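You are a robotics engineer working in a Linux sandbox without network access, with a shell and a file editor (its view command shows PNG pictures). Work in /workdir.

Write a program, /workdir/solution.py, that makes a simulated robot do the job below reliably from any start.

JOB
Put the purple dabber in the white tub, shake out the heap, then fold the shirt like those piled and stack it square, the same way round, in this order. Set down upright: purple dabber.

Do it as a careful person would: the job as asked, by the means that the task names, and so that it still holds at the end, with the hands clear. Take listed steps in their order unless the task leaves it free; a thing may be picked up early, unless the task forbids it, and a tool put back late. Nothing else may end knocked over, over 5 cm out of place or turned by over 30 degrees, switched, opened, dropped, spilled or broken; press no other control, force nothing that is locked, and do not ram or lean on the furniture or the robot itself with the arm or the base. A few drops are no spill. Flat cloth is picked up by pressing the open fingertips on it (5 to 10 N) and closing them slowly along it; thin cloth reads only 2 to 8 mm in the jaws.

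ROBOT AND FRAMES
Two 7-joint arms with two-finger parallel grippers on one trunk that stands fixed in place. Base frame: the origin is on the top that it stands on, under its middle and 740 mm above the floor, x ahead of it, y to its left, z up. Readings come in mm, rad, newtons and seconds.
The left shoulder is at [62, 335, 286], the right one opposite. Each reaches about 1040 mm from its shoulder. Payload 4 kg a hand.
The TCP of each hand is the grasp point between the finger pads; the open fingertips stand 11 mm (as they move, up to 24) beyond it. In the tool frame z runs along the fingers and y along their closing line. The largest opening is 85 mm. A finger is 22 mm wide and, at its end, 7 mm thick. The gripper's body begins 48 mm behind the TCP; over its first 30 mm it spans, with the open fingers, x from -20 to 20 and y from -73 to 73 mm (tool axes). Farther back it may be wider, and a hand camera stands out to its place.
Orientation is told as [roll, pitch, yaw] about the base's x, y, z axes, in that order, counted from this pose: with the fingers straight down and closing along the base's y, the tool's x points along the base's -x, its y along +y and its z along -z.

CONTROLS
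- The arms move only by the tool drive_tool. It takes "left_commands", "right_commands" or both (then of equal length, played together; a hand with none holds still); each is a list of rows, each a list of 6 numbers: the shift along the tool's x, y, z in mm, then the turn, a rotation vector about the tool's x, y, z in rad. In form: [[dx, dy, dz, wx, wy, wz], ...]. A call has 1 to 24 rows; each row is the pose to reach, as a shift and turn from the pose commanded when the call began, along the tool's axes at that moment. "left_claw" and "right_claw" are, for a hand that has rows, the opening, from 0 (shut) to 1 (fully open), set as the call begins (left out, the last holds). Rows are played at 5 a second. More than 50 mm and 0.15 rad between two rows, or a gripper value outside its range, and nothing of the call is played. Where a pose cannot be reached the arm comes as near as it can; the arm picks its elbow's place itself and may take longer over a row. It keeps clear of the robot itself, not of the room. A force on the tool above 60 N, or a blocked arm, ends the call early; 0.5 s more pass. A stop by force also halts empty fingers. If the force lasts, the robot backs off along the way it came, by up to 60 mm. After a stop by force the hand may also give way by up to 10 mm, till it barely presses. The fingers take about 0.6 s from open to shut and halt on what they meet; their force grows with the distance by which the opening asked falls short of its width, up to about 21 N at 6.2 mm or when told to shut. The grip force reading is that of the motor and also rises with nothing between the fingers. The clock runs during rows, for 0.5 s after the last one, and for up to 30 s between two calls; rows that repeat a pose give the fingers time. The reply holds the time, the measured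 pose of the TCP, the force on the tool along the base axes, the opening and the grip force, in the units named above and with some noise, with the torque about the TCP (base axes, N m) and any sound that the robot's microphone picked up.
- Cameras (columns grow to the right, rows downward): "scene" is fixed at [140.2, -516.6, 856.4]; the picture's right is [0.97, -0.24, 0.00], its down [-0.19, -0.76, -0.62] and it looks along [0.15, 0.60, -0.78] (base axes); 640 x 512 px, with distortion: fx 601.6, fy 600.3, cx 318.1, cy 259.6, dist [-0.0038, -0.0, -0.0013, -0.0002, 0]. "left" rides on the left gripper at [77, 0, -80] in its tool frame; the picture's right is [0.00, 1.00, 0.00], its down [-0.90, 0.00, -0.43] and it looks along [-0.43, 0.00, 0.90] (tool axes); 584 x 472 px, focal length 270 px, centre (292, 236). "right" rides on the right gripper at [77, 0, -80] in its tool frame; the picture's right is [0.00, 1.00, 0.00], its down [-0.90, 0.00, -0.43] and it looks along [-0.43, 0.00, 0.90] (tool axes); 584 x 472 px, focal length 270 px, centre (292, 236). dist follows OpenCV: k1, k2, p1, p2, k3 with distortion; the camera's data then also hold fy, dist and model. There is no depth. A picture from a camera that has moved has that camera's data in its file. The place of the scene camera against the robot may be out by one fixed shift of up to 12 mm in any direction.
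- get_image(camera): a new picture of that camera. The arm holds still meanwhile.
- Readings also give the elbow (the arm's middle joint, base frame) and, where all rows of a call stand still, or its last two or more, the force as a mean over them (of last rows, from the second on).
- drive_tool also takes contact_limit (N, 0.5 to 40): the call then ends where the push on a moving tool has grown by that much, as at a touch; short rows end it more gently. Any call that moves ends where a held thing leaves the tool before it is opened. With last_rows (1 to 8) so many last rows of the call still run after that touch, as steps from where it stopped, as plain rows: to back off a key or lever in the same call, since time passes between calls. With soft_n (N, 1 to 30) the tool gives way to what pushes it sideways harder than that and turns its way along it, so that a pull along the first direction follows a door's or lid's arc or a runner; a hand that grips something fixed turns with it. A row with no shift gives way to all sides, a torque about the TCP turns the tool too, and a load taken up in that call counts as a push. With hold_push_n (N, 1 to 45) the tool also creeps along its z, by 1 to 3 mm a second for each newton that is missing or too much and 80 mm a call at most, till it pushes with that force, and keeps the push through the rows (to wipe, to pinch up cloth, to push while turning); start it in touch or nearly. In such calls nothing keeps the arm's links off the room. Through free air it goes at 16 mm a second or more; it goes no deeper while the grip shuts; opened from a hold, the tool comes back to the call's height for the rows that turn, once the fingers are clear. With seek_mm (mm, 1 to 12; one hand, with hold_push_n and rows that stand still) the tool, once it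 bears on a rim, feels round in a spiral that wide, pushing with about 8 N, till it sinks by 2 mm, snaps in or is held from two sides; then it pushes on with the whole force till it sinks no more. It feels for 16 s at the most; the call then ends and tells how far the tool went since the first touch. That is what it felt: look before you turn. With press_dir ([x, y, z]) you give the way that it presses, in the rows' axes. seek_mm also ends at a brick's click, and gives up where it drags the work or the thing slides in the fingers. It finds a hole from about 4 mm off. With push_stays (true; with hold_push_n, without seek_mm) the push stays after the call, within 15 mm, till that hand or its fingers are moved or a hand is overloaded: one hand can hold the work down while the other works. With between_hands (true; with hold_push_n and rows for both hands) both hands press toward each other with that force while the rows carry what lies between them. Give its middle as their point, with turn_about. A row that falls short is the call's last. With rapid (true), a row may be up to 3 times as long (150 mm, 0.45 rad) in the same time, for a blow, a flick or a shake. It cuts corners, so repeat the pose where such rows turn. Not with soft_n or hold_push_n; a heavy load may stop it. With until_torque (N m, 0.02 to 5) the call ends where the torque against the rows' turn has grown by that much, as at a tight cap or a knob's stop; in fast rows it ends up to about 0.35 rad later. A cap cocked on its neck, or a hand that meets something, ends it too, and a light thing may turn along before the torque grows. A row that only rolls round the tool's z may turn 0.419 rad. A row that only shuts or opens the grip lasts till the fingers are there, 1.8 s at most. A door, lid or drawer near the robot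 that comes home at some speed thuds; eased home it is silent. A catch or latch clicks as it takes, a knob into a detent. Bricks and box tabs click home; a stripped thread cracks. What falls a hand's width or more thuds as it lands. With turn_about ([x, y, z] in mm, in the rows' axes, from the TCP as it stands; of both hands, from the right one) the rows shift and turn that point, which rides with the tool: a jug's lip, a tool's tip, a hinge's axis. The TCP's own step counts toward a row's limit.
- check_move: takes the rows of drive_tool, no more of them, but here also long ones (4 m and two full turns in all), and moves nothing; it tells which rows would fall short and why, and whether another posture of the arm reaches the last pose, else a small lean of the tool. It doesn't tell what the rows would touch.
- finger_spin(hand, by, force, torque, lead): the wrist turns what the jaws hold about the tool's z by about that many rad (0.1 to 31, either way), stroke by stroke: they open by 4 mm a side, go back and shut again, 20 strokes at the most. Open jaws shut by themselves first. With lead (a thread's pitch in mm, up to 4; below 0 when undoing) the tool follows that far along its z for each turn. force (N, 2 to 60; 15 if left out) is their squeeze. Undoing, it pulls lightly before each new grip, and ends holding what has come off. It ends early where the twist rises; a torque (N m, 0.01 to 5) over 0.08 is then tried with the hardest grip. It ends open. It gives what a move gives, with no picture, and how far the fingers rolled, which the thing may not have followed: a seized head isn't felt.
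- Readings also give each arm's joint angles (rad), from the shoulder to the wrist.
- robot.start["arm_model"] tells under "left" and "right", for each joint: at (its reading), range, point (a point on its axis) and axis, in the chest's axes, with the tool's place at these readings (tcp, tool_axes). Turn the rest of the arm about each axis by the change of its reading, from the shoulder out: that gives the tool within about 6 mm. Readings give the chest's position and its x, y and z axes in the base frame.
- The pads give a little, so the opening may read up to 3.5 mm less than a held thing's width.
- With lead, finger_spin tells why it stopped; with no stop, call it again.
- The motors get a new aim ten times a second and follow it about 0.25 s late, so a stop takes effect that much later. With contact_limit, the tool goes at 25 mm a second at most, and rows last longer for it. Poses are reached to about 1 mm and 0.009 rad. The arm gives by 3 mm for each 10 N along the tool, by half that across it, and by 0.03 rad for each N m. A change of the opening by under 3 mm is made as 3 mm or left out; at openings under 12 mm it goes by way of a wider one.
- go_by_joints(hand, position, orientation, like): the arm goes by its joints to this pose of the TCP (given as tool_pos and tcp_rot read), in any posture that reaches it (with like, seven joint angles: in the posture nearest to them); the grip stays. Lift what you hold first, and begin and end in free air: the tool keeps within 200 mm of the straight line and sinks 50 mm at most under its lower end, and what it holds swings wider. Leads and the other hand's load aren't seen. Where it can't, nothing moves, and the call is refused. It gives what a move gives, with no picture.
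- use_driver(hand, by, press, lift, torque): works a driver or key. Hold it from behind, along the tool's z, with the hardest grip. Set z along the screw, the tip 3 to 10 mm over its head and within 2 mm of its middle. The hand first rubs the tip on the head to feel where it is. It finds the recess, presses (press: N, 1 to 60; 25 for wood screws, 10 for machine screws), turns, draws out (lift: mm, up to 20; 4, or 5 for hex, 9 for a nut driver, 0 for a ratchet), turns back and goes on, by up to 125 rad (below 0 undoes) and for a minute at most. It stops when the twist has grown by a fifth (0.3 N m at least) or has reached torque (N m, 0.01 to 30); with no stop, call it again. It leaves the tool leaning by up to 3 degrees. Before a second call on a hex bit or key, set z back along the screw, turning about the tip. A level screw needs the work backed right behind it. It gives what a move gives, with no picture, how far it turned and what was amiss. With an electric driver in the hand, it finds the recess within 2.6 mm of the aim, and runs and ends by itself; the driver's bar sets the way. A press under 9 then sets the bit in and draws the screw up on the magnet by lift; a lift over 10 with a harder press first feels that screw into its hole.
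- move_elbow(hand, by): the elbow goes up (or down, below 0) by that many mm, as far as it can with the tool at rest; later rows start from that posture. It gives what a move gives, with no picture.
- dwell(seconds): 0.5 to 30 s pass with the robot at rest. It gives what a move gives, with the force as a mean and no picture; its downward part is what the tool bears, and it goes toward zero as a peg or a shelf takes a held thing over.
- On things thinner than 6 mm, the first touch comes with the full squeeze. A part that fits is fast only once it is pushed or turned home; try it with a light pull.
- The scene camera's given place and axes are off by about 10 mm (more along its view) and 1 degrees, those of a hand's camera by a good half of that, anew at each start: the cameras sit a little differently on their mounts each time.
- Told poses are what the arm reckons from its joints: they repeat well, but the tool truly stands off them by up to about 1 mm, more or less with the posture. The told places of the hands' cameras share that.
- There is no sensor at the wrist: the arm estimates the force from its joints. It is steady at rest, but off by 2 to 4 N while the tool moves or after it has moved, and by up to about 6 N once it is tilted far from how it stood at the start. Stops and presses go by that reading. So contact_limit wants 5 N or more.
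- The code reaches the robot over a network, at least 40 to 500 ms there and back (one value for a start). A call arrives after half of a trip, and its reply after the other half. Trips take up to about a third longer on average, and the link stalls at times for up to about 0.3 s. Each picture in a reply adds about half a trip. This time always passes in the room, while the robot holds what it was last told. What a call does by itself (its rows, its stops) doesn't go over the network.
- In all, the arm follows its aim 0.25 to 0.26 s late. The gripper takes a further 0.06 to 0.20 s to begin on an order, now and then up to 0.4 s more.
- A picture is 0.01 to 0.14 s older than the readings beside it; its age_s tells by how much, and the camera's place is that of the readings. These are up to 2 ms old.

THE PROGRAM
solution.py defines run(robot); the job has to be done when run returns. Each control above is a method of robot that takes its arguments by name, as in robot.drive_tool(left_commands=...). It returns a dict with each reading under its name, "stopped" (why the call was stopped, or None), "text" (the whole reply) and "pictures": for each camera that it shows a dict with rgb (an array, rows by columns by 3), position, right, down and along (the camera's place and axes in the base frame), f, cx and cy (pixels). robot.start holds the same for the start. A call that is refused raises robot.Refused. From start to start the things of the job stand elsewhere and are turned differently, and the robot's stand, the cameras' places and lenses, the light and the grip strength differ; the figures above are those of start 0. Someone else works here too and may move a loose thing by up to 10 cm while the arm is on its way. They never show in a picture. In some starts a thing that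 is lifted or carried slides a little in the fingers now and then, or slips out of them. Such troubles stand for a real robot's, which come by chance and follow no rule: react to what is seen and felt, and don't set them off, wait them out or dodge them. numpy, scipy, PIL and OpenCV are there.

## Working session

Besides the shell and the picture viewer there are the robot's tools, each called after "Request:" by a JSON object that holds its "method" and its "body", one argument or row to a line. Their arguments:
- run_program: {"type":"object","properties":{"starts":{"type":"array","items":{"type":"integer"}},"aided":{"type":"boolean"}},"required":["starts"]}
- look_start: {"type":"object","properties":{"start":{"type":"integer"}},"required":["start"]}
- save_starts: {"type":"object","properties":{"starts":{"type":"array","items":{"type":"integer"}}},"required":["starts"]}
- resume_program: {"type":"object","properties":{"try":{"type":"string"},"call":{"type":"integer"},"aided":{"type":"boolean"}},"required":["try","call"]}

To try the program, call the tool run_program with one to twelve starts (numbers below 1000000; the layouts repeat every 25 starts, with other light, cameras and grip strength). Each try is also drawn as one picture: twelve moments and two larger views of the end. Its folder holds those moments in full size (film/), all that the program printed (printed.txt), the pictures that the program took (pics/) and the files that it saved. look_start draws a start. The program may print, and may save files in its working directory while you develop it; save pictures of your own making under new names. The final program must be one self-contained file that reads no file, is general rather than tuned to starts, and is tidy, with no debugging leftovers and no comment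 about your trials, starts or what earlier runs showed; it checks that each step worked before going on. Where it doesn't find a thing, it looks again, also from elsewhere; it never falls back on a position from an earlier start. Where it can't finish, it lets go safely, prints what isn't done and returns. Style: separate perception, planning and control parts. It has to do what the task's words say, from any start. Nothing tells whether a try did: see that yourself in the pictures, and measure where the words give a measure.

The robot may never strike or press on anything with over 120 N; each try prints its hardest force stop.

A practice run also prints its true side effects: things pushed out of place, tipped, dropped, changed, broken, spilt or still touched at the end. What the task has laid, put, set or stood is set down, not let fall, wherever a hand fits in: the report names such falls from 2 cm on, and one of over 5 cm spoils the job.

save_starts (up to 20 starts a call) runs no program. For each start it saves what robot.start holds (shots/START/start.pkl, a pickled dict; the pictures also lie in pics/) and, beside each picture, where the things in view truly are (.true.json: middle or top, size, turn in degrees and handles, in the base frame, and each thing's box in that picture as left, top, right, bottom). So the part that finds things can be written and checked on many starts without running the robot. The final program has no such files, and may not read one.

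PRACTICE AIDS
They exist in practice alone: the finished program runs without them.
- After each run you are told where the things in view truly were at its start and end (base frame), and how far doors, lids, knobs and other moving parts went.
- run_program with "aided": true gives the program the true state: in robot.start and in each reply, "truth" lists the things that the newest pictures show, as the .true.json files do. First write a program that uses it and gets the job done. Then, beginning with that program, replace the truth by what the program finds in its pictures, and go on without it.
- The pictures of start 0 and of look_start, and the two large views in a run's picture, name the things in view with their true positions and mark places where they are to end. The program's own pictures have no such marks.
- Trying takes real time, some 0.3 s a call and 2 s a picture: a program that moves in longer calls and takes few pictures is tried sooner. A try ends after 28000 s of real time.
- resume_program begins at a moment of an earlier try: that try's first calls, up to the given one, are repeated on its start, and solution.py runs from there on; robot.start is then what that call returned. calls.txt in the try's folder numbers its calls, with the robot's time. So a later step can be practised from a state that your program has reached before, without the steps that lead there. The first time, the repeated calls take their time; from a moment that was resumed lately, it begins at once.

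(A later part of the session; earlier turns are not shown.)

Request:
{"method": "run_program", "body": {
  "starts": [100,101,102,103,105,106,108,111,115,117,118,119],
  "aided": true
}}

```text
start 100: the program ran to its end; ended at 897 s after 337 calls; force stops 0; side effects: none; picture: runs/032_start100/film.png
truly, at the start (base frame, mm): purple dabber middle [426.0, 232.0, 25.0], turned 113.0 degrees; dabber tub top [441.0, -231.0, 4.0], turned 102.0 degrees; yellow painting shirt middle [246.0, -223.0, 32.0], its own corners (two of the hem, then the upper outer ends) [[242.0, -174.0, 1.0], [267.0, -235.0, 1.0], [298.0, -294.0, 1.0], [184.0, -185.0, 1.0]], the middle of its top edge [270.0, -257.0, 34.0], 19% lying open; orange dabber middle [405.0, -207.0, 29.0], turned 102.0 degrees; white tub middle [441.0, -231.0, 20.0], turned 102.0 degrees
truly, at the end (base frame, mm): purple dabber middle [453.0, -238.0, 29.0], turned 95.0 degrees; dabber tub top [441.0, -231.0, 4.0], turned 102.0 degrees; yellow painting shirt middle [315.0, 439.0, 60.0], its own corners (two of the hem, then the upper outer ends) [[225.0, 369.0, 47.0], [248.0, 436.0, 47.0], [286.0, 438.0, 46.0], [288.0, 468.0, 67.0]], the middle of its top edge [203.0, 408.0, 51.0], 27% lying open; orange dabber middle [405.0, -207.0, 29.0], turned 102.0 degrees; white tub middle [441.0, -231.0, 20.0], turned 102.0 degrees; folded blue painting shirt middle [303.0, 435.0, 35.0], turned 103.0 degrees; folded red painting shirt middle [294.0, 427.0, 14.0], turned 105.0 degrees; shirt tray middle [298.0, 430.0, 7.0], turned 107.0 degrees

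start 101: the program ran to its end; ended at 1105 s after 403 calls; force stops 0; side effects: none; picture: runs/032_start101/film.png
truly, at the start (base frame, mm): purple dabber middle [442.0, 99.0, 25.0], turned 70.0 degrees; dabber tub top [460.0, -304.0, 4.0], turned 111.0 degrees; yellow painting shirt middle [232.0, -318.0, 32.0], its own corners (two of the hem, then the upper outer ends) [[254.0, -274.0, 1.0], [244.0, -339.0, 1.0], [238.0, -405.0, 1.0], [199.0, -252.0, 1.0]], the middle of its top edge [234.0, -359.0, 34.0], 19% lying open; orange dabber middle [420.0, -286.0, 29.0], turned 111.0 degrees; white tub middle [460.0, -304.0, 20.0], turned 111.0 degrees
truly, at the end (base frame, mm): purple dabber middle [481.0, -312.0, 29.0], turned 62.0 degrees; dabber tub top [460.0, -304.0, 4.0], turned 111.0 degrees; yellow painting shirt middle [386.0, 300.0, 59.0], its own corners (two of the hem, then the upper outer ends) [[284.0, 284.0, 47.0], [322.0, 327.0, 47.0], [382.0, 305.0, 46.0], [357.0, 354.0, 58.0]], the middle of its top edge [268.0, 285.0, 58.0], 29% lying open; folded blue painting shirt middle [373.0, 303.0, 35.0], turned 84.0 degrees; orange dabber middle [420.0, -286.0, 29.0], turned 111.0 degrees; folded red painting shirt middle [367.0, 306.0, 14.0], turned 86.0 degrees; white tub middle [460.0, -304.0, 20.0], turned 111.0 degrees; shirt tray middle [369.0, 304.0, 7.0], turned 89.0 degrees

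start 102: the program ran to its end; ended at 912 s after 350 calls; force stops 0; side effects: none; picture: runs/032_start102/film.png
truly, at the start (base frame, mm): purple dabber middle [435.0, 203.0, 25.0], turned 84.0 degrees; dabber tub top [386.0, -290.0, 4.0], turned 96.0 degrees; yellow painting shirt middle [204.0, -195.0, 32.0], its own corners (two of the hem, then the upper outer ends) [[222.0, -150.0, 1.0], [217.0, -215.0, 1.0], [217.0, -282.0, 1.0], [166.0, -132.0, 1.0]], the middle of its top edge [209.0, -236.0, 34.0], 19% lying open; orange dabber middle [352.0, -263.0, 29.0], turned 96.0 degrees; white tub middle [386.0, -290.0, 20.0], turned 96.0 degrees
truly, at the end (base frame, mm): purple dabber middle [396.0, -300.0, 29.0], turned 63.0 degrees; dabber tub top [386.0, -290.0, 4.0], turned 96.0 degrees; yellow painting shirt middle [336.0, 408.0, 60.0], its own corners (two of the hem, then the upper outer ends) [[281.0, 345.0, 54.0], [270.0, 410.0, 51.0], [313.0, 396.0, 46.0], [311.0, 432.0, 57.0]], the middle of its top edge [231.0, 359.0, 47.0], 30% lying open; orange dabber middle [352.0, -263.0, 29.0], turned 96.0 degrees; folded blue painting shirt middle [327.0, 405.0, 35.0], turned 103.0 degrees; white tub middle [386.0, -290.0, 20.0], turned 96.0 degrees; folded red painting shirt middle [319.0, 398.0, 14.0], turned 102.0 degrees; shirt tray middle [319.0, 406.0, 7.0], turned 103.0 degrees

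start 103: the program ran to its end; ended at 1680 s after 658 calls; force stops 0; side effects: none; picture: runs/032_start103/film.png
truly, at the start (base frame, mm): purple dabber middle [463.0, 230.0, 25.0], turned 85.0 degrees; dabber tub top [454.0, -260.0, 4.0], turned 120.0 degrees; yellow painting shirt middle [197.0, -120.0, 32.0], its own corners (two of the hem, then the upper outer ends) [[225.0, -80.0, 1.0], [207.0, -143.0, 1.0], [193.0, -208.0, 1.0], [173.0, -51.0, 1.0]], the middle of its top edge [194.0, -162.0, 34.0], 19% lying open; orange dabber middle [412.0, -248.0, 29.0], turned 120.0 degrees; white tub middle [454.0, -260.0, 20.0], turned 120.0 degrees; folded blue painting shirt middle [385.0, 395.0, 35.0], turned 89.0 degrees; folded red painting shirt middle [379.0, 396.0, 14.0], turned 88.0 degrees; shirt tray middle [382.0, 394.0, 7.0], turned 88.0 degrees
truly, at the end (base frame, mm): purple dabber middle [471.0, -265.0, 29.0], turned 84.0 degrees; dabber tub top [454.0, -260.0, 4.0], turned 120.0 degrees; yellow painting shirt middle [352.0, 54.0, 9.0], its own corners (two of the hem, then the upper outer ends) [[187.0, -137.0, 9.0], [206.0, 119.0, 2.0], [365.0, 243.0, 1.0], [362.0, -90.0, 6.0]], the middle of its top edge [450.0, 140.0, 21.0], 65% lying open; folded blue painting shirt middle [396.0, 371.0, 35.0], turned 90.0 degrees; orange dabber middle [412.0, -248.0, 29.0], turned 120.0 degrees; folded red painting shirt middle [389.0, 372.0, 14.0], turned 89.0 degrees; white tub middle [454.0, -260.0, 20.0], turned 120.0 degrees; shirt tray middle [387.0, 378.0, 7.0], turned 87.0 degrees

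start 105: the program ran to its end; ended at 1724 s after 673 calls; force stops 0; side effects: none; picture: runs/032_start105/film.png
truly, at the start (base frame, mm): purple dabber middle [441.0, 229.0, 25.0], turned 95.0 degrees; dabber tub top [449.0, -309.0, 4.0], turned 114.0 degrees; yellow painting shirt middle [204.0, -189.0, 32.0], its own corners (two of the hem, then the upper outer ends) [[228.0, -147.0, 1.0], [215.0, -211.0, 1.0], [207.0, -278.0, 1.0], [174.0, -123.0, 1.0]], the middle of its top edge [204.0, -231.0, 34.0], 19% lying open; orange dabber middle [408.0, -293.0, 29.0], turned 114.0 degrees; white tub middle [449.0, -309.0, 20.0], turned 114.0 degrees; folded blue painting shirt middle [319.0, 386.0, 35.0], turned 89.0 degrees; folded red painting shirt middle [312.0, 387.0, 14.0], turned 88.0 degrees; shirt tray middle [316.0, 385.0, 7.0], turned 88.0 degrees
truly, at the end (base frame, mm): purple dabber middle [464.0, -315.0, 29.0], turned 91.0 degrees; dabber tub top [449.0, -309.0, 4.0], turned 114.0 degrees; yellow painting shirt middle [322.0, 395.0, 58.0], its own corners (two of the hem, then the upper outer ends) [[240.0, 376.0, 47.0], [255.0, 434.0, 52.0], [297.0, 369.0, 63.0], [296.0, 368.0, 46.0]], the middle of its top edge [205.0, 388.0, 45.0], 28% lying open; orange dabber middle [408.0, -293.0, 29.0], turned 114.0 degrees; folded blue painting shirt middle [319.0, 387.0, 35.0], turned 89.0 degrees; white tub middle [449.0, -309.0, 20.0], turned 114.0 degrees; folded red painting shirt middle [312.0, 387.0, 14.0], turned 88.0 degrees; shirt tray middle [316.0, 385.0, 7.0], turned 88.0 degrees

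start 106: the program ran to its end; ended at 1215 s after 504 calls; force stops 0; side effects: none; picture: runs/032_start106/film.png
truly, at the start (base frame, mm): purple dabber middle [460.0, 211.0, 25.0], turned 72.0 degrees; dabber tub top [423.0, -320.0, 4.0], turned 58.0 degrees; yellow painting shirt middle [252.0, -206.0, 32.0], its own corners (two of the hem, then the upper outer ends) [[285.0, -169.0, 1.0], [259.0, -230.0, 1.0], [237.0, -293.0, 1.0], [237.0, -135.0, 1.0]], the middle of its top edge [244.0, -247.0, 34.0], 19% lying open; orange dabber middle [413.0, -277.0, 29.0], turned 58.0 degrees; white tub middle [423.0, -320.0, 20.0], turned 58.0 degrees
truly, at the end (base frame, mm): purple dabber middle [424.0, -336.0, 29.0], turned 39.0 degrees; dabber tub top [423.0, -320.0, 4.0], turned 58.0 degrees; yellow painting shirt middle [223.0, -68.0, 23.0], its own corners (two of the hem, then the upper outer ends) [[121.0, -63.0, 2.0], [81.0, -14.0, 2.0], [226.0, -83.0, 1.0], [229.0, -150.0, 1.0]], the middle of its top edge [410.0, -73.0, 2.0], 28% lying open; orange dabber middle [413.0, -277.0, 29.0], turned 58.0 degrees; folded blue painting shirt middle [340.0, 403.0, 35.0], turned 88.0 degrees; white tub middle [423.0, -320.0, 20.0], turned 58.0 degrees; folded red painting shirt middle [335.0, 406.0, 14.0], turned 89.0 degrees; shirt tray middle [339.0, 410.0, 7.0], turned 96.0 degrees

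start 108: the program ran to its end; ended at 844 s after 330 calls; force stops 0; side effects: none; picture: runs/032_start108/film.png
truly, at the start (base frame, mm): purple dabber middle [358.0, 264.0, 25.0], turned 109.0 degrees; dabber tub top [368.0, -261.0, 4.0], turned 105.0 degrees; yellow painting shirt middle [165.0, -126.0, 32.0], its own corners (two of the hem, then the upper outer ends) [[183.0, -80.0, 1.0], [179.0, -146.0, 1.0], [179.0, -213.0, 1.0], [126.0, -64.0, 1.0]], the middle of its top edge [171.0, -167.0, 34.0], 19% lying open; white tub middle [368.0, -261.0, 20.0], turned 105.0 degrees; orange dabber middle [330.0, -239.0, 29.0], turned 105.0 degrees; folded blue painting shirt middle [292.0, 460.0, 35.0], turned 83.0 degrees
truly, at the end (base frame, mm): purple dabber middle [380.0, -270.0, 29.0], turned 93.0 degrees; dabber tub top [368.0, -261.0, 4.0], turned 105.0 degrees; yellow painting shirt middle [304.0, 465.0, 60.0], its own corners (two of the hem, then the upper outer ends) [[248.0, 467.0, 50.0], [231.0, 513.0, 54.0], [247.0, 457.0, 60.0], [283.0, 447.0, 49.0]], the middle of its top edge [185.0, 474.0, 47.0], 30% lying open; orange dabber middle [330.0, -239.0, 29.0], turned 105.0 degrees; white tub middle [368.0, -261.0, 20.0], turned 105.0 degrees; folded blue painting shirt middle [293.0, 460.0, 35.0], turned 81.0 degrees; folded red painting shirt middle [287.0, 467.0, 14.0], turned 81.0 degrees

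start 111: the program ran to its end; ended at 716 s after 287 calls; force stops 0; side effects: none; picture: runs/032_start111/film.png
truly, at the start (base frame, mm): purple dabber middle [443.0, 108.0, 25.0], turned 70.0 degrees; dabber tub top [440.0, -438.0, 4.0], turned 91.0 degrees; yellow painting shirt middle [231.0, -251.0, 32.0], its own corners (two of the hem, then the upper outer ends) [[247.0, -205.0, 1.0], [245.0, -270.0, 1.0], [248.0, -337.0, 1.0], [190.0, -190.0, 1.0]], the middle of its top edge [238.0, -292.0, 34.0], 19% lying open; orange dabber middle [408.0, -407.0, 29.0], turned 91.0 degrees; white tub middle [440.0, -438.0, 20.0], turned 91.0 degrees
truly, at the end (base frame, mm): purple dabber middle [450.0, -447.0, 29.0], turned 55.0 degrees; dabber tub top [440.0, -438.0, 4.0], turned 91.0 degrees; yellow painting shirt middle [343.0, 316.0, 58.0], its own corners (two of the hem, then the upper outer ends) [[244.0, 309.0, 47.0], [250.0, 358.0, 47.0], [335.0, 296.0, 62.0], [317.0, 306.0, 46.0]], the middle of its top edge [235.0, 335.0, 53.0], 28% lying open; folded blue painting shirt middle [333.0, 311.0, 35.0], turned 82.0 degrees; orange dabber middle [408.0, -407.0, 29.0], turned 91.0 degrees; folded red painting shirt middle [327.0, 318.0, 14.0], turned 80.0 degrees; shirt tray middle [324.0, 307.0, 7.0], turned 76.0 degrees; white tub middle [440.0, -438.0, 20.0], turned 91.0 degrees

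start 115: the program ran to its end; ended at 92 s after 44 calls; force stops 0; side effects: none; picture: runs/032_start115/film.png
truly, at the start (base frame, mm): purple dabber middle [427.0, 211.0, 25.0], turned 61.0 degrees; dabber tub top [448.0, -219.0, 4.0], turned 84.0 degrees; yellow painting shirt middle [222.0, -159.0, 32.0], its own corners (two of the hem, then the upper outer ends) [[250.0, -119.0, 1.0], [231.0, -182.0, 1.0], [217.0, -247.0, 1.0], [198.0, -90.0, 1.0]], the middle of its top edge [219.0, -201.0, 34.0], 19% lying open; white tub middle [448.0, -219.0, 20.0], turned 84.0 degrees; orange dabber middle [420.0, -185.0, 29.0], turned 84.0 degrees
truly, at the end (base frame, mm): purple dabber middle [427.0, 211.0, 25.0], turned 61.0 degrees; dabber tub top [448.0, -219.0, 4.0], turned 84.0 degrees; yellow painting shirt middle [222.0, -159.0, 32.0], its own corners (two of the hem, then the upper outer ends) [[250.0, -119.0, 1.0], [231.0, -182.0, 1.0], [217.0, -247.0, 1.0], [198.0, -90.0, 1.0]], the middle of its top edge [219.0, -201.0, 34.0], 19% lying open; orange dabber middle [420.0, -185.0, 29.0], turned 84.0 degrees; white tub middle [448.0, -219.0, 20.0], turned 84.0 degrees; folded blue painting shirt middle [305.0, 406.0, 35.0], turned 94.0 degrees; folded red painting shirt middle [296.0, 402.0, 14.0], turned 93.0 degrees; shirt tray middle [302.0, 405.0, 7.0], turned 94.0 degrees
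<run_path>.Unfinished: the tub was not found

start 117: the program ran to its end; ended at 893 s after 372 calls; force stops 0; side effects: none; picture: runs/032_start117/film.png
truly, at the start (base frame, mm): purple dabber middle [454.0, 223.0, 25.0], turned 81.0 degrees; dabber tub top [389.0, -314.0, 4.0], turned 71.0 degrees; yellow painting shirt middle [174.0, -166.0, 32.0], its own corners (two of the hem, then the upper outer ends) [[181.0, -118.0, 1.0], [192.0, -183.0, 1.0], [208.0, -248.0, 1.0], [122.0, -115.0, 1.0]], the middle of its top edge [189.0, -205.0, 34.0], 19% lying open; orange dabber middle [370.0, -274.0, 29.0], turned 71.0 degrees; white tub middle [389.0, -314.0, 20.0], turned 71.0 degrees
truly, at the end (base frame, mm): purple dabber middle [393.0, -324.0, 29.0], turned 48.0 degrees; dabber tub top [389.0, -314.0, 4.0], turned 71.0 degrees; yellow painting shirt middle [205.0, -139.0, 31.0], its own corners (two of the hem, then the upper outer ends) [[309.0, -241.0, 2.0], [242.0, -98.0, 6.0], [117.0, -182.0, 4.0], [197.0, -155.0, 31.0]], the middle of its top edge [244.0, -139.0, 1.0], 21% lying open; orange dabber middle [370.0, -274.0, 29.0], turned 71.0 degrees; white tub middle [389.0, -314.0, 20.0], turned 71.0 degrees; folded blue painting shirt middle [303.0, 419.0, 35.0], turned 102.0 degrees; folded red painting shirt middle [295.0, 411.0, 14.0], turned 101.0 degrees; shirt tray middle [300.0, 417.0, 7.0], turned 101.0 degrees

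start 118: the program ran to its end; ended at 531 s after 222 calls; force stops 1, the hardest at 60 N; side effects: none; picture: runs/032_start118/film.png
truly, at the start (base frame, mm): purple dabber middle [463.0, 217.0, 25.0], turned 109.0 degrees; dabber tub top [347.0, -353.0, 4.0], turned 111.0 degrees; yellow painting shirt middle [177.0, -162.0, 32.0], its own corners (two of the hem, then the upper outer ends) [[196.0, -117.0, 1.0], [188.0, -182.0, 1.0], [189.0, -249.0, 1.0], [140.0, -99.0, 1.0]], the middle of its top edge [182.0, -203.0, 34.0], 19% lying open; orange dabber middle [307.0, -335.0, 29.0], turned 111.0 degrees; white tub middle [347.0, -353.0, 20.0], turned 111.0 degrees
truly, at the end (base frame, mm): purple dabber middle [361.0, -359.0, 29.0], turned 101.0 degrees; dabber tub top [347.0, -353.0, 4.0], turned 111.0 degrees; yellow painting shirt middle [343.0, 419.0, 58.0], its own corners (two of the hem, then the upper outer ends) [[234.0, 414.0, 47.0], [296.0, 462.0, 57.0], [317.0, 392.0, 47.0], [318.0, 440.0, 65.0]], the middle of its top edge [237.0, 473.0, 47.0], 30% lying open; orange dabber middle [307.0, -335.0, 29.0], turned 111.0 degrees; white tub middle [347.0, -353.0, 20.0], turned 111.0 degrees; shirt tray middle [334.0, 429.0, 7.0], turned 62.0 degrees

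start 119: the program ran to its end; ended at 958 s after 353 calls; force stops 0; side effects: none; picture: runs/032_start119/film.png
truly, at the start (base frame, mm): purple dabber middle [426.0, 208.0, 25.0], turned 71.0 degrees; dabber tub top [441.0, -332.0, 4.0], turned 56.0 degrees; yellow painting shirt middle [187.0, -201.0, 32.0], its own corners (two of the hem, then the upper outer ends) [[191.0, -152.0, 1.0], [206.0, -216.0, 1.0], [227.0, -279.0, 1.0], [132.0, -153.0, 1.0]], the middle of its top edge [205.0, -238.0, 34.0], 19% lying open; orange dabber middle [433.0, -289.0, 29.0], turned 56.0 degrees; white tub middle [441.0, -332.0, 20.0], turned 56.0 degrees
truly, at the end (base frame, mm): purple dabber middle [442.0, -348.0, 29.0], turned 36.0 degrees; dabber tub top [441.0, -332.0, 4.0], turned 56.0 degrees; yellow painting shirt middle [320.0, 411.0, 58.0], its own corners (two of the hem, then the upper outer ends) [[216.0, 366.0, 47.0], [227.0, 422.0, 47.0], [294.0, 388.0, 46.0], [315.0, 440.0, 59.0]], the middle of its top edge [212.0, 401.0, 56.0], 29% lying open; orange dabber middle [433.0, -289.0, 29.0], turned 56.0 degrees; folded blue painting shirt middle [316.0, 412.0, 35.0], turned 92.0 degrees; white tub middle [441.0, -332.0, 20.0], turned 56.0 degrees; folded red painting shirt middle [310.0, 411.0, 14.0], turned 92.0 degrees; shirt tray middle [319.0, 415.0, 7.0], turned 90.0 degrees
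```

```bash
cd /workdir; ls; ls dev; wc -l src/*
```

```text
dev
pics
runs
shots
solution.py
src
src_v2
src_v3
start0
viz
build.sh
c1.py
c2.py
c3.py
c4.py
c5.py
cam.py
crop.py
dry.py
ds.py
e1.py
e10.py
e11.py
e12.py
e13.py
e14.py
e15.py
e16.py
e17.py
e2.py
e3.py
e4.py
e5.py
e6.py
e7.py
e8.py
e9.py
endv.py
fake.py
fin.py
h1.py
hm.py
k1.py
k2.py
k3.py
k4.py
last.py
lay.py
lg.sh
lib0.py
lib1.py
log.py
m1.py
m2.py
montage.py
ov.py
p1.py
p2.py
p3.py
pk.py
r1.py
r2.py
r3.py
rc.py
room.py
row.py
show.py
sim.py
simall.sh
sm.sh
st.py
st2.py
st3.py
st4.py
sv.py
t1.py
t2.py
t3.py
top.py
tr.py
x1.py
x2.py
x3.py
x4.py
x5.py
xb.sh
xhead.py
  201 src/a_head.py
  353 src/b_see.py
  511 src/c_plan.py
  171 src/d_act.py
  259 src/e_job.py
 1495 total
```

```bash
cd /workdir; cat src/a_head.py src/b_see.py
```

```text
"""Put the purple dabber in the tub, shake out the shirt, fold it and stack it on the pile.

The file has four parts: geometry, perception, planning and control.
Lengths are in mm, angles in degrees, and places in the base frame.
"""
import itertools
from contextlib import suppress
from dataclasses import dataclass

import cv2
import numpy as np
from scipy import linalg, ndimage, spatial, stats
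from scipy.spatial.transform import Rotation

HANDS = ("left", "right")


class Unfinished(Exception):
    """A step of the job cannot be done."""


# ----------------------------------------------------------------------------
# Geometry
# ----------------------------------------------------------------------------

SHOULDER = {"left": np.array([60.0, 330.0, 286.0]), "right": np.array([60.0, -330.0, 286.0])}
UPPER_ARM, FOREARM, WRIST_TO_TCP = 420.8, 314.4, 309.5
WRIST_REACH = (268.0, 712.0)
WRIST_BEND, WRIST_ROLL = 108.0, 155.0
REAR_LIMIT = -130.0
FULL_OPENING, FINGER_WIDTH = 85.0, 22.0
CAMERA_IN_TOOL = np.array([79.0, 0.0, -79.0])
CAMERA_AXES = np.array([[0.0, 1.0, 0.0], [-0.9018, 0.0, -0.4321], [-0.4321, 0.0, 0.9018]])
TOOL_AT_ZERO = np.diag([-1.0, 1.0, -1.0])
# Spheres (centre, radius) that cover a hand, in the tool frame, and the camera mast.
HAND_SPHERES = np.array([
    [0, 0, 5, 22], [0, 30, -50, 32], [0, -30, -50, 32], [0, 0, -100, 44], [0, 0, -150, 46], [0, 0, -205, 48],
    [0, 0, -260, 52], [0, 0, -310, 56], [80, 0, -85, 26], [58, 0, -165, 36], [-48, 0, -140, 24]], float)
MAST_SPHERES = np.array([[0, 0, 25, 52], [25, 0, 75, 32], [0, 0, 150, 30], [-25, 0, 250, 30], [-55, 0, 350, 30]], float)


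def vec(*values):
    return np.array(values, float)


def unit(angle):
    return vec(np.cos(np.radians(angle)), np.sin(np.radians(angle)))


def bearing(v):
    v = np.asarray(v, float)
    return np.degrees(np.arctan2(v[..., 1], v[..., 0]))


def wrap(angle):
    return (angle + 180.0) % 360.0 - 180.0


def length(v):
    return np.linalg.norm(v, axis=-1)


def at_height(xy, z):
    xy = np.asarray(xy, float)[..., :2]
    return np.concatenate([xy, np.broadcast_to(z, xy.shape[:-1])[..., None]], -1)


def finger_reach(opening):
    """How far the fingertips stand beyond the TCP."""
    return np.sqrt(57.0 ** 2 - (0.4265 * opening) ** 2) - 33.0


@dataclass
class Frame:
    """A place and a heading on the table; local coordinates are (along, to the left)."""
    origin: np.ndarray
    heading: float

    @property
    def axes(self):
        return np.array([unit(self.heading), unit(self.heading + 90)])

    def world(self, local):
        return self.origin + np.asarray(local, float) @ self.axes

    def local(self, xy):
        return (np.asarray(xy, float)[..., :2] - self.origin) @ self.axes.T


@dataclass
class Block:
    """A box that stands on the table; cut tells that it was seen only in part."""
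    frame: Frame
    size: tuple
    top: float
    cut: bool = False

    @property
    def place(self):
        return self.frame.origin

    def distance(self, xy):
        """The distance from its outline, below zero inside."""
        out = np.abs(self.frame.local(xy)) - np.array(self.size) / 2
        return length(np.maximum(out, 0)) + np.minimum(out.max(-1), 0)


def pose(point, z, heading, lean=(0.0, 0.0)):
    """A hand pose [x, y, z, heading, lean x, lean y].

    x, y, z is the point between the ends of the shut fingers. The heading is the side
    that the camera is on; the jaws close across it. The lean is the way that the body
    of the hand is tipped from upright, and by how much. Rows of poses may be blended.
    """
    return vec(point[0], point[1], z, heading, lean[0], lean[1])


def tool_frames(poses):
    """TCP places and tool axes of an array of poses."""
    flat = np.reshape(poses, (-1, 6))
    tip = Rotation.from_rotvec(np.radians(np.c_[-flat[:, 5], flat[:, 4], np.zeros(len(flat))]))
    turn = Rotation.from_rotvec(np.radians(flat[:, 3:4]) * vec(0, 0, 1))
    axes = (tip * turn).as_matrix() * vec(1, -1, -1)
    tcp = flat[:, :3] - axes[:, :, 2] * finger_reach(0.0)
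    shape = np.shape(poses)[:-1]
    return tcp.reshape(*shape, 3), axes.reshape(*shape, 3, 3)


def pose_of(hand, tcp, axes):
    """The inverse of tool_frames, with the heading counted on from the arm's own direction."""
    up = -axes[:, 2]
    lean = unit(bearing(up)) * np.degrees(np.arccos(np.clip(up[2], -1, 1)))
    upright = Rotation.from_rotvec(np.radians([lean[1], -lean[0], 0])).apply(axes[:, 0])
    point = tcp + axes[:, 2] * finger_reach(0.0)
    arm = bearing(tcp + up * WRIST_TO_TCP - SHOULDER[hand])
    return pose(point, point[2], arm + wrap(bearing(upright) - arm), lean)


class Posture:
    """The elbow-up posture of one arm at each of an array of poses."""

    def __init__(self, hand, poses):
        self.hand = hand
        self.tcp, self.axes = tool_frames(poses)
        self.wrist = self.tcp - self.axes[..., 2] * WRIST_TO_TCP
        reach = self.wrist - SHOULDER[hand]
        self.span, self.swing = length(reach), bearing(reach)
        span = np.clip(self.span, 120, UPPER_ARM + FOREARM - 0.01)
        self.pitch = np.arctan2(length(reach[..., :2]), reach[..., 2]) - np.arccos(
            (UPPER_ARM ** 2 + span ** 2 - FOREARM ** 2) / (2 * UPPER_ARM * span))
        self.fold = np.arccos((span ** 2 - UPPER_ARM ** 2 - FOREARM ** 2) / (2 * UPPER_ARM * FOREARM))
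        out = reach[..., :2] / length(reach[..., :2])[..., None]
        self.elbow = SHOULDER[hand] + UPPER_ARM * at_height(out * np.sin(self.pitch)[..., None], np.cos(self.pitch))
        forearm = (self.wrist - self.elbow) / length(self.wrist - self.elbow)[..., None]
        self.bend = np.degrees(np.arccos(np.clip((forearm * self.axes[..., 2]).sum(-1), -1, 1)))
        self.roll = np.asarray(poses)[..., 3] - self.swing

    def rearmost_elbow(self, sag=70.0):
        """The least x that the elbow can come to when the arm lets it sink a little."""
        line = (self.wrist - SHOULDER[self.hand]) / self.span[..., None]
        middle = SHOULDER[self.hand] + line * ((self.elbow - SHOULDER[self.hand]) * line).sum(-1, keepdims=True)
        up = self.elbow - middle
        aside = np.cross(line, up)
        limit = np.arccos(1 - sag / np.maximum(up[..., 2], sag / 2))
        angle = np.clip(np.arctan2(-aside[..., 0], -up[..., 0]), -limit, limit)
        return middle[..., 0] + up[..., 0] * np.cos(angle) + aside[..., 0] * np.sin(angle)

    def spheres(self):
        """Centres and radii of spheres that cover the arm from the upper arm on; they grow toward the elbow, which strays."""
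        shoulder, parts = SHOULDER[self.hand], np.linspace(0.15, 0.85, 5)[:, None]
        hand = self.tcp[..., None, :] + np.einsum("...ij,kj->...ki", self.axes, HAND_SPHERES[:, :3])
        fore = self.wrist[..., None, :] + parts * (self.elbow - self.wrist)[..., None, :]
        upper = self.elbow[..., None, :] + np.linspace(0, 0.85, 7)[:, None] * (shoulder - self.elbow)[..., None, :]
        return np.concatenate([hand, fore, upper], -2), np.r_[HAND_SPHERES[:, 3], np.linspace(52, 75, 5), np.linspace(80, 54, 7)]

    def joints(self):
        """The seven joint angles (rad) of a single pose."""
        swing = np.radians(self.swing)
        forearm = Rotation.from_euler("ZY", [swing, self.pitch + self.fold]).as_matrix()
        j5, j6, j7 = Rotation.from_matrix(forearm.T @ self.axes * vec(-1, -1, 1)).as_euler("ZYZ")
        side = 1 if self.hand == "left" else -1
        return [float(j) for j in (-side * swing, self.pitch, 0, self.fold, side * j5, j6, side * j7)]


def sphere_gap(a, b):
    (centres_a, radii_a), (centres_b, radii_b) = a, b
    squares = ((centres_a ** 2).sum(-1)[..., :, None] + (centres_b ** 2).sum(-1)[..., None, :]
               - 2 * centres_a @ np.swapaxes(centres_b, -1, -2))
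    return (np.sqrt(np.maximum(squares, 0)) - radii_a[:, None] - radii_b).min((-1, -2))


def column(hand):
    """Spheres that cover the fixed part of an arm."""
    return at_height(np.tile(SHOULDER[hand], (6, 1)), np.linspace(30, 290, 6)), np.full(6, 52.0)


def body_gap(hand, centres, radii):
    """The room between the spheres of one arm and the camera mast, or between its hand and its own column."""
    count = len(HAND_SPHERES)
    return np.minimum(sphere_gap((centres, radii), (MAST_SPHERES[:, :3], MAST_SPHERES[:, 3])),
                      sphere_gap((centres[..., :count, :], radii[:count]), column(hand)))


# ----------------------------------------------------------------------------
# Perception
# ----------------------------------------------------------------------------

DABBER_WIDTH, DABBER_HEIGHT = 34.0, 50.0
DABBER_PROFILE = ((11, 17), (19, 17), (24, 7.5), (35, 7.5), (39, 11.5), (49, 11.5))
TUB_SIDE, TUB_HEIGHT, TUB_FLOOR = 115.0, 40.0, 4.0
PILE_HEIGHT, PILE_ROUNDING, TRAY_BORDER = 46.0, 12.0, 28.0
HEAP_HEIGHT, HEM_WIDTH, SHIRT_LENGTH = 115.0, 312.0, 430.0
CLEAR_ROWS = 280


def disc(radius):
    return cv2.getStructuringElement(cv2.MORPH_ELLIPSE, (2 * radius + 1, 2 * radius + 1))


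def closed(mask, radius):
    return cv2.morphologyEx(mask.astype(np.uint8), cv2.MORPH_CLOSE, disc(radius)) > 0


def opened(mask, radius):
    return cv2.morphologyEx(mask.astype(np.uint8), cv2.MORPH_OPEN, disc(radius)) > 0


def largest(mask):
    """The largest patch of a mask, with its holes filled."""
    labels, count = ndimage.label(mask)
    return ndimage.binary_fill_holes(labels == 1 + np.argmax(np.bincount(labels.ravel())[1:])) if count else mask


def pixels_of(mask):
    return np.argwhere(mask)[:, ::-1].astype(float)


def border_of(mask):
    contours, _ = cv2.findContours(mask.astype(np.uint8), cv2.RETR_EXTERNAL, cv2.CHAIN_APPROX_NONE)
    return max(contours, key=len)[:, 0].astype(float)


def camera_shift(picture):
    """How far a hand camera sits off its told place, along its own axes, from the edges of the open pads."""
    light = np.log(cv2.GaussianBlur(picture["rgb"][..., 0].astype(np.float32), (0, 0), 0.7) + 20)
    x, y, z = FINGER_WIDTH / 2, FULL_OPENING / 2, finger_reach(FULL_OPENING) - 1
    edges = [((x, y + 1, z), (x, y + 6, z), (0, 0, 1)), ((x - 2, y, z), (2 - x, y, z), (0, -1, 0)),
             ((-x, y, z - 3), (-x, y, z - 30), (0, -1, 0))]
    beside = np.array([np.vstack([np.linspace(a, b, 10) + step * vec(*out) for a, b, out in edges]) for step in (0.8, -0.8)])
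    beside = (np.concatenate([beside, beside * vec(1, -1, 1)], 1) - CAMERA_IN_TOOL) @ CAMERA_AXES.T
    shift = np.zeros(3)
    for step, count in ((1.5, 14), (0.3, 6)):
        shifts = shift + step * (np.indices([2 * count + 1] * 3).reshape(3, -1).T - count)
        seen = beside - shifts[:, None, None]
        pixels = vec(picture["cx"], picture["cy"]) - 0.5 + picture["f"] * seen[..., :2] / seen[..., 2:]
        values = ndimage.map_coordinates(light, [pixels[..., 1], pixels[..., 0]], order=1)
        contrast = np.clip(values[:, 0] - values[:, 1], -0.1, 0.6).mean(1)
        shift = shifts[contrast.argmax()]
    return shift if contrast.max() > 0.25 else None


class View:
    """A picture of a hand camera, with its colours sorted out."""

    def __init__(self, picture, shift, robot_parts):
        self.rgb = np.ascontiguousarray(picture["rgb"], np.uint8)
        self.axes = np.array([picture[name] for name in ("right", "down", "along")], float)
        self.place = np.array(picture["position"], float) + shift @ self.axes
        self.focus, self.middle = picture["f"], vec(picture["cx"], picture["cy"]) - 0.5
        self.clear = self.clear_of(robot_parts)
        red, green, blue = cv2.GaussianBlur(self.rgb.astype(np.float32), (0, 0), 0.8).transpose(2, 0, 1)
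        # The lack of blue sets the yellow shirt off from the wood, and the wood from what is white or grey.
        tan = (green - blue) / np.minimum(1, (green + 5) / 180)
        warm = (red > green) & (green > blue + 28) & (green > 120) & (green < 245) & (red - green < 1.1 * (green - blue))
        tans = tan[warm] if warm.any() else vec(55)
        wood = np.percentile(tans[tans < np.percentile(tans, 25) + 30], 90)
        self.yellow = (tan > wood + 17) & (red - green < 0.75 * (green - blue)) & (green > 40) & (red > green - 8)
        self.red = (red - green > 55) & (red - green > 1.15 * (green - blue)) & (red > blue + 50)
        self.purple = (blue > green + 22) & (red > green + 8)
        self.blue = (blue > red + 22) & (green > red + 12)
        self.wood = (tan > wood - 26) & (red >= green - 8)
        self.white = (tan < wood - 26) & (green > 90) & ~self.blue
        self.tan = np.where(self.blue, 0.85, np.clip(tan / wood, 0, 0.85))
        self.glare = green > 246

    def clear_of(self, robot_parts):
        """The pixels in which no part of the robot stands."""
        clear = np.ones(self.rgb.shape[:2], np.uint8)
        clear[CLEAR_ROWS:] = 0
        for centres, radii in robot_parts:
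            for centre, radius in zip(centres, radii):
                depth = (centre - self.place) @ self.axes[2]
                if depth > radius:
                    cv2.circle(clear, [int(v) for v in self.project(centre)], int(self.focus * radius / depth), 0, -1)
        return clear > 0

    def project(self, points):
        seen = (points - self.place) @ self.axes.T
        return self.middle + self.focus * seen[..., :2] / np.maximum(seen[..., 2:], 1)

    def on_plane(self, pixels, z):
        """The places at a given height that these pixels show."""
        rays = at_height((pixels - self.middle) / self.focus, 1.0) @ self.axes
        return self.place[:2] + rays[..., :2] * (z - self.place[2]) / np.minimum(rays[..., 2:], -0.05)

    def sample(self, mask, places, z):
        """What a mask holds at a grid of places at a given height."""
        pixels = self.project(at_height(places, z)).astype(np.float32)
        return cv2.remap(mask.astype(np.float32), pixels[..., 0], pixels[..., 1], cv2.INTER_LINEAR)

    def near(self, block, margin, z):
        """The pixels that show the surroundings of a block."""
        places = self.on_plane(np.indices(self.clear.shape).transpose(1, 2, 0)[..., ::-1], z)
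        return block.distance(places) < margin

    def cuts(self, mask):
        """Whether a patch runs out of the picture or down to the fingers."""
        return bool(mask[:2].any() or mask[CLEAR_ROWS - 2:].any() or mask[:, :2].any() or mask[:, -2:].any())


def grid(x_range, y_range, step):
    return np.stack(np.meshgrid(np.arange(*x_range, step), np.arange(*y_range, step), indexing="ij"), -1).astype(float)


def find_table(views):
    """The table top, as far as the views show it; it ends where the colour of the wood falls off."""
    places = grid((100, 900), (-1200, 1201), 4)
    seen = sum(view.sample(view.clear, places, 0) for view in views)
    tan = sum(view.sample(view.tan * view.clear, places, 0) for view in views) / np.maximum(seen, 0.01)
    tan[seen < 0.9] = np.nan

    def end(lines, stations):
        shown = np.isfinite(lines).sum(1) > 25
        profile, stations = np.nanpercentile(lines[shown], 65, axis=1), stations[shown]
        fall = profile[:-4] - profile[4:]
        return stations[np.argmax(ndimage.uniform_filter1d(fall, 3)) + 2] if fall.max() > 0.14 else stations[-1]

    x, y = places[:, 0, 0], places[0, :, 1]
    front = end(tan[x > 350][:, abs(y) < 380], x[x > 350])
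    across = tan[x < front - 10].T
    left, right = end(across[y > 300], y[y > 300]), end(across[y < -300][::-1], y[y < -300][::-1])
    return Block(Frame(vec(0, (left + right) / 2), 0), (2 * front, left - right), 0)


def find_tub(view, around=None):
    """The white square with wood round it, as a block, or None."""
    step = 4 if around is None else 2
    area = ((100, 700), (-1100, 1100)) if around is None else [(v - 200, v + 200) for v in around]
    places = grid(*area, step)
    white = view.sample((view.white | view.red) & view.clear, places, TUB_HEIGHT)
    wood = view.sample(view.wood & ~view.red & view.clear, places, TUB_HEIGHT)
    offsets = grid(*[(-96, 97)] * 2, step)
    best = (0.42, None)
    for heading in range(0, 90, 2 * step):
        out = Block(Frame(vec(0, 0), heading), (TUB_SIDE - 20, TUB_SIDE - 20), 0).distance(offsets) - 10
        inside, rim, ring = (np.float32(part / part.sum()) for part in (out < 0, abs(out + 5) < 5, abs(out - 6) < 6))
        score = (cv2.filter2D(white - 2 * wood, -1, (inside + rim) / 2) + cv2.filter2D(wood - white, -1, ring)) / 2
        at = np.unravel_index(score.argmax(), score.shape)
        if score[at] > best[0]:
            shown = view.sample(view.clear, places[at] + offsets, TUB_HEIGHT)[out < 0].mean()
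            best = (score[at], Block(Frame(places[at], heading), (TUB_SIDE, TUB_SIDE), TUB_HEIGHT, shown < 0.9))
    return best[1]


def shows_tub(view, tub):
    """Whether the tub is where it was, as far as this view shows that place."""
    places = tub.frame.world(grid(*[(-48, 49)] * 2, 4))
    seen = view.clear & ~view.purple & ~view.red
    return view.sample(view.wood & seen, places, TUB_HEIGHT).sum() < 0.12 * view.sample(seen, places, TUB_HEIGHT).sum()


def find_in_tub(view, tub):
    """The orange dabber that is in the tub already, as a block, or None."""
    patch = largest(opened(view.red & view.near(tub, 0, 30), 1))
    if patch.sum() < 25:
        return None
    return Block(Frame(view.on_plane(pixels_of(patch).mean(0), 33), 0), (DABBER_WIDTH,) * 2, TUB_FLOOR + DABBER_HEIGHT)


@dataclass
class Dabber:
    """Where the purple dabber's middle is, and for one that lies, the direction from its foot to its knob."""
    place: np.ndarray
    lying: float = None
    cut: bool = False

    def silhouette(self, view):
        """The pixels that its purple part would fill."""
        axis = vec(0, 0, 1) if self.lying is None else at_height(unit(self.lying), 0.0)
        middle = at_height(self.place, DABBER_HEIGHT / 2 if self.lying is None else DABBER_WIDTH / 2)
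        circle = unit(np.arange(0, 360, 20)).T @ linalg.null_space(axis[None]).T
        rings = [view.project(middle + axis * (z - DABBER_HEIGHT / 2) + radius * circle) for z, radius in DABBER_PROFILE]
        mask = np.zeros(view.clear.shape, np.uint8)
        for pair in zip(rings, rings[1:]):
            cv2.fillConvexPoly(mask, cv2.convexHull(np.int32(16 * np.vstack(pair))), 1, shift=4)
        return mask > 0


def find_dabber(view):
    """The purple dabber, standing or lying as fits its patch best, or None."""
    patch = largest(opened(view.purple, 1))
    if patch.sum() < 25:
        return None
    seen = view.on_plane(pixels_of(patch).mean(0), DABBER_HEIGHT / 2)
    options = []
    for lying in (None, *range(0, 360, 10)):
        shape = Dabber(seen, lying).silhouette(view)
        if shape.any():
            dabber = Dabber(2 * seen - view.on_plane(pixels_of(shape).mean(0), DABBER_HEIGHT / 2), lying)
            shape = dabber.silhouette(view)
            options.append(((shape & patch).sum() / (shape | patch).sum() + 0.04 * (lying is None), dabber))
    return max(options, key=lambda option: option[0])[1] if options else None


def find_pile(view):
    """The top shirt of the pile, as a block that heads from its collar to its fold, or None."""
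    patch = largest(opened(view.blue & view.clear, 1))
    if patch.sum() < 400:
        return None
    middle, size, heading = cv2.minAreaRect(view.on_plane(border_of(patch), PILE_HEIGHT - 4).astype(np.float32))
    frame = Frame(vec(*middle), heading + 90 * (size[1] > size[0]))
    # The print lies nearer to the fold than to the collar.
    printed = pixels_of(patch & ~view.blue)
    if len(printed) and frame.local(view.on_plane(printed.mean(0), PILE_HEIGHT))[0] < 0:
        frame.heading += 180
    frame.heading = wrap(frame.heading)
    return Block(frame, (max(size) + PILE_ROUNDING, min(size) + PILE_ROUNDING), PILE_HEIGHT, view.cuts(patch))


@dataclass
class Corner:
    place: np.ndarray
    outward: float
    angle: float


class Outline:
    """The edge of the shirt as seen from above: points 2 mm apart, anticlockwise."""

    def __init__(self, view, patch, z):
        points = ndimage.gaussian_filter1d(view.on_plane(border_of(patch), z), 1.0, axis=0, mode="wrap")
        self.area = cv2.contourArea(points.astype(np.float32), oriented=True)
        points = points[::1 if self.area > 0 else -1]
        points = np.vstack([points, points[:1]])
        run = np.r_[0, np.cumsum(length(np.diff(points, axis=0)))]
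        self.points = np.stack([np.interp(np.arange(0, run[-1], 2.0), run, v) for v in points.T], -1)
        self.area, self.cut = abs(self.area), view.cuts(patch)
        self.place = (self.points.min(0) + self.points.max(0)) / 2
        roof = largest(opened(view.red & patch, 1))
        seen = roof.sum() * ((view.place[2] - z) / view.focus) ** 2
        self.roof = view.on_plane(pixels_of(roof).mean(0), z) if seen > 400 else None

    def corners(self, reach, bluntest):
        """The corners that point outward, judged over a given length of the edge to both sides."""
        count = int(reach / 2)
        before, after = self.points - np.roll(self.points, count, 0), np.roll(self.points, -count, 0) - self.points
        turn = wrap(bearing(after) - bearing(before))
        peaks = (turn == ndimage.maximum_filter1d(turn, 2 * count + 1, mode="wrap")) & (turn > 180 - bluntest)
        return [Corner(self.points[k], bearing(before[k]) + turn[k] / 2 - 90, 180 - turn[k])
                for k in np.flatnonzero(peaks)]

    def sides(self, frame, stations):
        """The right and the left edge, across a frame, at given distances along it."""
        along, across = frame.local(self.points).T
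        near = np.abs(along - np.clip(stations, along.min(), along.max())[:, None]) < 2.5
        return np.where(near, across, np.inf).min(1), np.where(near, across, -np.inf).max(1)

    def ends(self, frame, offsets):
        """The near and the far end, along a frame, at given distances to its left."""
        return self.sides(Frame(frame.origin, frame.heading - 90), -np.asarray(offsets, float))

    def block(self, top):
        middle, size, heading = cv2.minAreaRect(self.points.astype(np.float32))
        return Block(Frame(vec(*middle), heading), size, top)


def find_shirt(view, z):
    """The outline of the yellow shirt, taken to be at a given height, or None."""
    rough = largest(closed(opened(view.yellow, 1), 3))
    if rough.sum() < 500:
        return None
    # Colour models made from this picture settle the edge where sun or shade hides the yellow.
    away, within = ndimage.distance_transform_edt(~rough), ndimage.distance_transform_edt(rough)
    labels = np.select([within > 3, rough | (view.glare & (away < 12)), away < 25],
                       [cv2.GC_FGD, cv2.GC_PR_FGD, cv2.GC_PR_BGD], cv2.GC_BGD).astype(np.uint8)
    window = ndimage.find_objects((away < 45).astype(int))[0]
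    cv2.setRNGSeed(0)
    labels[window] = cv2.grabCut(view.rgb[window].copy(), labels[window].copy(), None, np.zeros((1, 65)),
                                 np.zeros((1, 65)), 3, cv2.GC_INIT_WITH_MASK)[0]
    return Outline(view, largest(opened(labels % 2 == 1, 1)), z)


def find_hem(outline, heading=None):
    """The frame and the width of the edge that looks most like the hem, or None.

    The heading, if there is one, is the likely direction from the hem into the shirt.
    """
    edge = spatial.cKDTree(outline.points)
    best = (14.0, None)
    for a, b in itertools.permutations(outline.corners(36, 140), 2):
        width, frame = length(b.place - a.place), Frame((a.place + b.place) / 2, bearing(b.place - a.place) + 90)
        shape = np.vstack([np.linspace((0, -width / 2), (0, width / 2), 12),
                           *[np.linspace((20, side), (160, side), 8) for side in (-HEM_WIDTH / 2, HEM_WIDTH / 2)]])
        beyond = -frame.local(outline.points)[:, 0].min()
        misfit = edge.query(frame.world(shape))[0].mean() + abs(width - HEM_WIDTH + 10) / 8 + max(0, beyond - 20) / 3
        misfit += 5 * (heading is not None and abs(wrap(frame.heading - heading)) > 45)
        if misfit < best[0]:
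            best = (misfit, (frame, width))
    log('hem', best, 'roof', outline.roof, 'area', outline.area)
    return best[1]


def along_the_sides(outline, frame):
    """The frame of a flat shirt: in the middle of its hem, heading along its sides."""
    for _ in range(2):
        stations = np.arange(40, 230, 10.0)
        slope, start = stats.theilslopes(np.mean(outline.sides(frame, stations), 0), stations)[:2]
        frame = Frame(frame.world((0, start)), frame.heading + np.degrees(np.arctan(slope)))
        frame.origin = frame.world((np.median(outline.ends(frame, np.arange(-70, 71, 10))[0]), 0))
    return frame


def across_the_fold(outline, frame):
    """The frame of a shirt that is folded in half: on the fold, heading square from it through body and collar."""
    for _ in range(2):
        offsets = np.arange(-120, 121, 10.0)
        slope, start = stats.theilslopes(outline.ends(frame, offsets)[0], offsets)[:2]
        frame = Frame(frame.world((start, 0)), frame.heading - np.degrees(np.arctan(slope)))
        collar = collar_tips(outline, frame) - vec(15, 20)
        frame.origin = frame.world((0, np.mean(outline.sides(frame, np.r_[20, 35, 50, collar]))))
    return frame


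def collar_tips(outline, frame):
    """How far along a frame the shirt reaches."""
    return np.mean([outline.ends(frame, side * np.arange(15, 76, 5))[1].max() for side in (-1, 1)])


def lies_flat(outline, frame):
    """Whether the shirt has its full length and, at the waist, its full width."""
    right, left = outline.sides(frame, np.arange(60, 201, 20.0))
    return collar_tips(outline, frame) > SHIRT_LENGTH - 22 and np.abs(left - right - HEM_WIDTH).mean() < 20


def packet_error(outline, pile):
    """By how much the folded shirt misses what is allowed: in place, in size, or by sticking out. At most zero if neat."""
    half = np.array(pile.size) / 2
    ends = np.array(outline.ends(pile.frame, np.linspace(-0.8, 0.8, 15) * half[1]))
    sides = np.array(outline.sides(pile.frame, np.linspace(-0.8, 0.8, 15) * half[0]))
    edges = np.array([np.percentile(edge * sign, 75) for pair in (ends, sides) for edge, sign in zip(pair, (-1, 1))])
    edges = edges.reshape(2, 2)
    points = pile.frame.local(outline.points)
    sticking_out = np.c_[-points.min(0), points.max(0)] - edges
    return max(np.abs(edges - half[:, None]).max() - 20, np.abs(edges.sum(1) - pile.size).max() - 22, sticking_out.max() - 15)
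```

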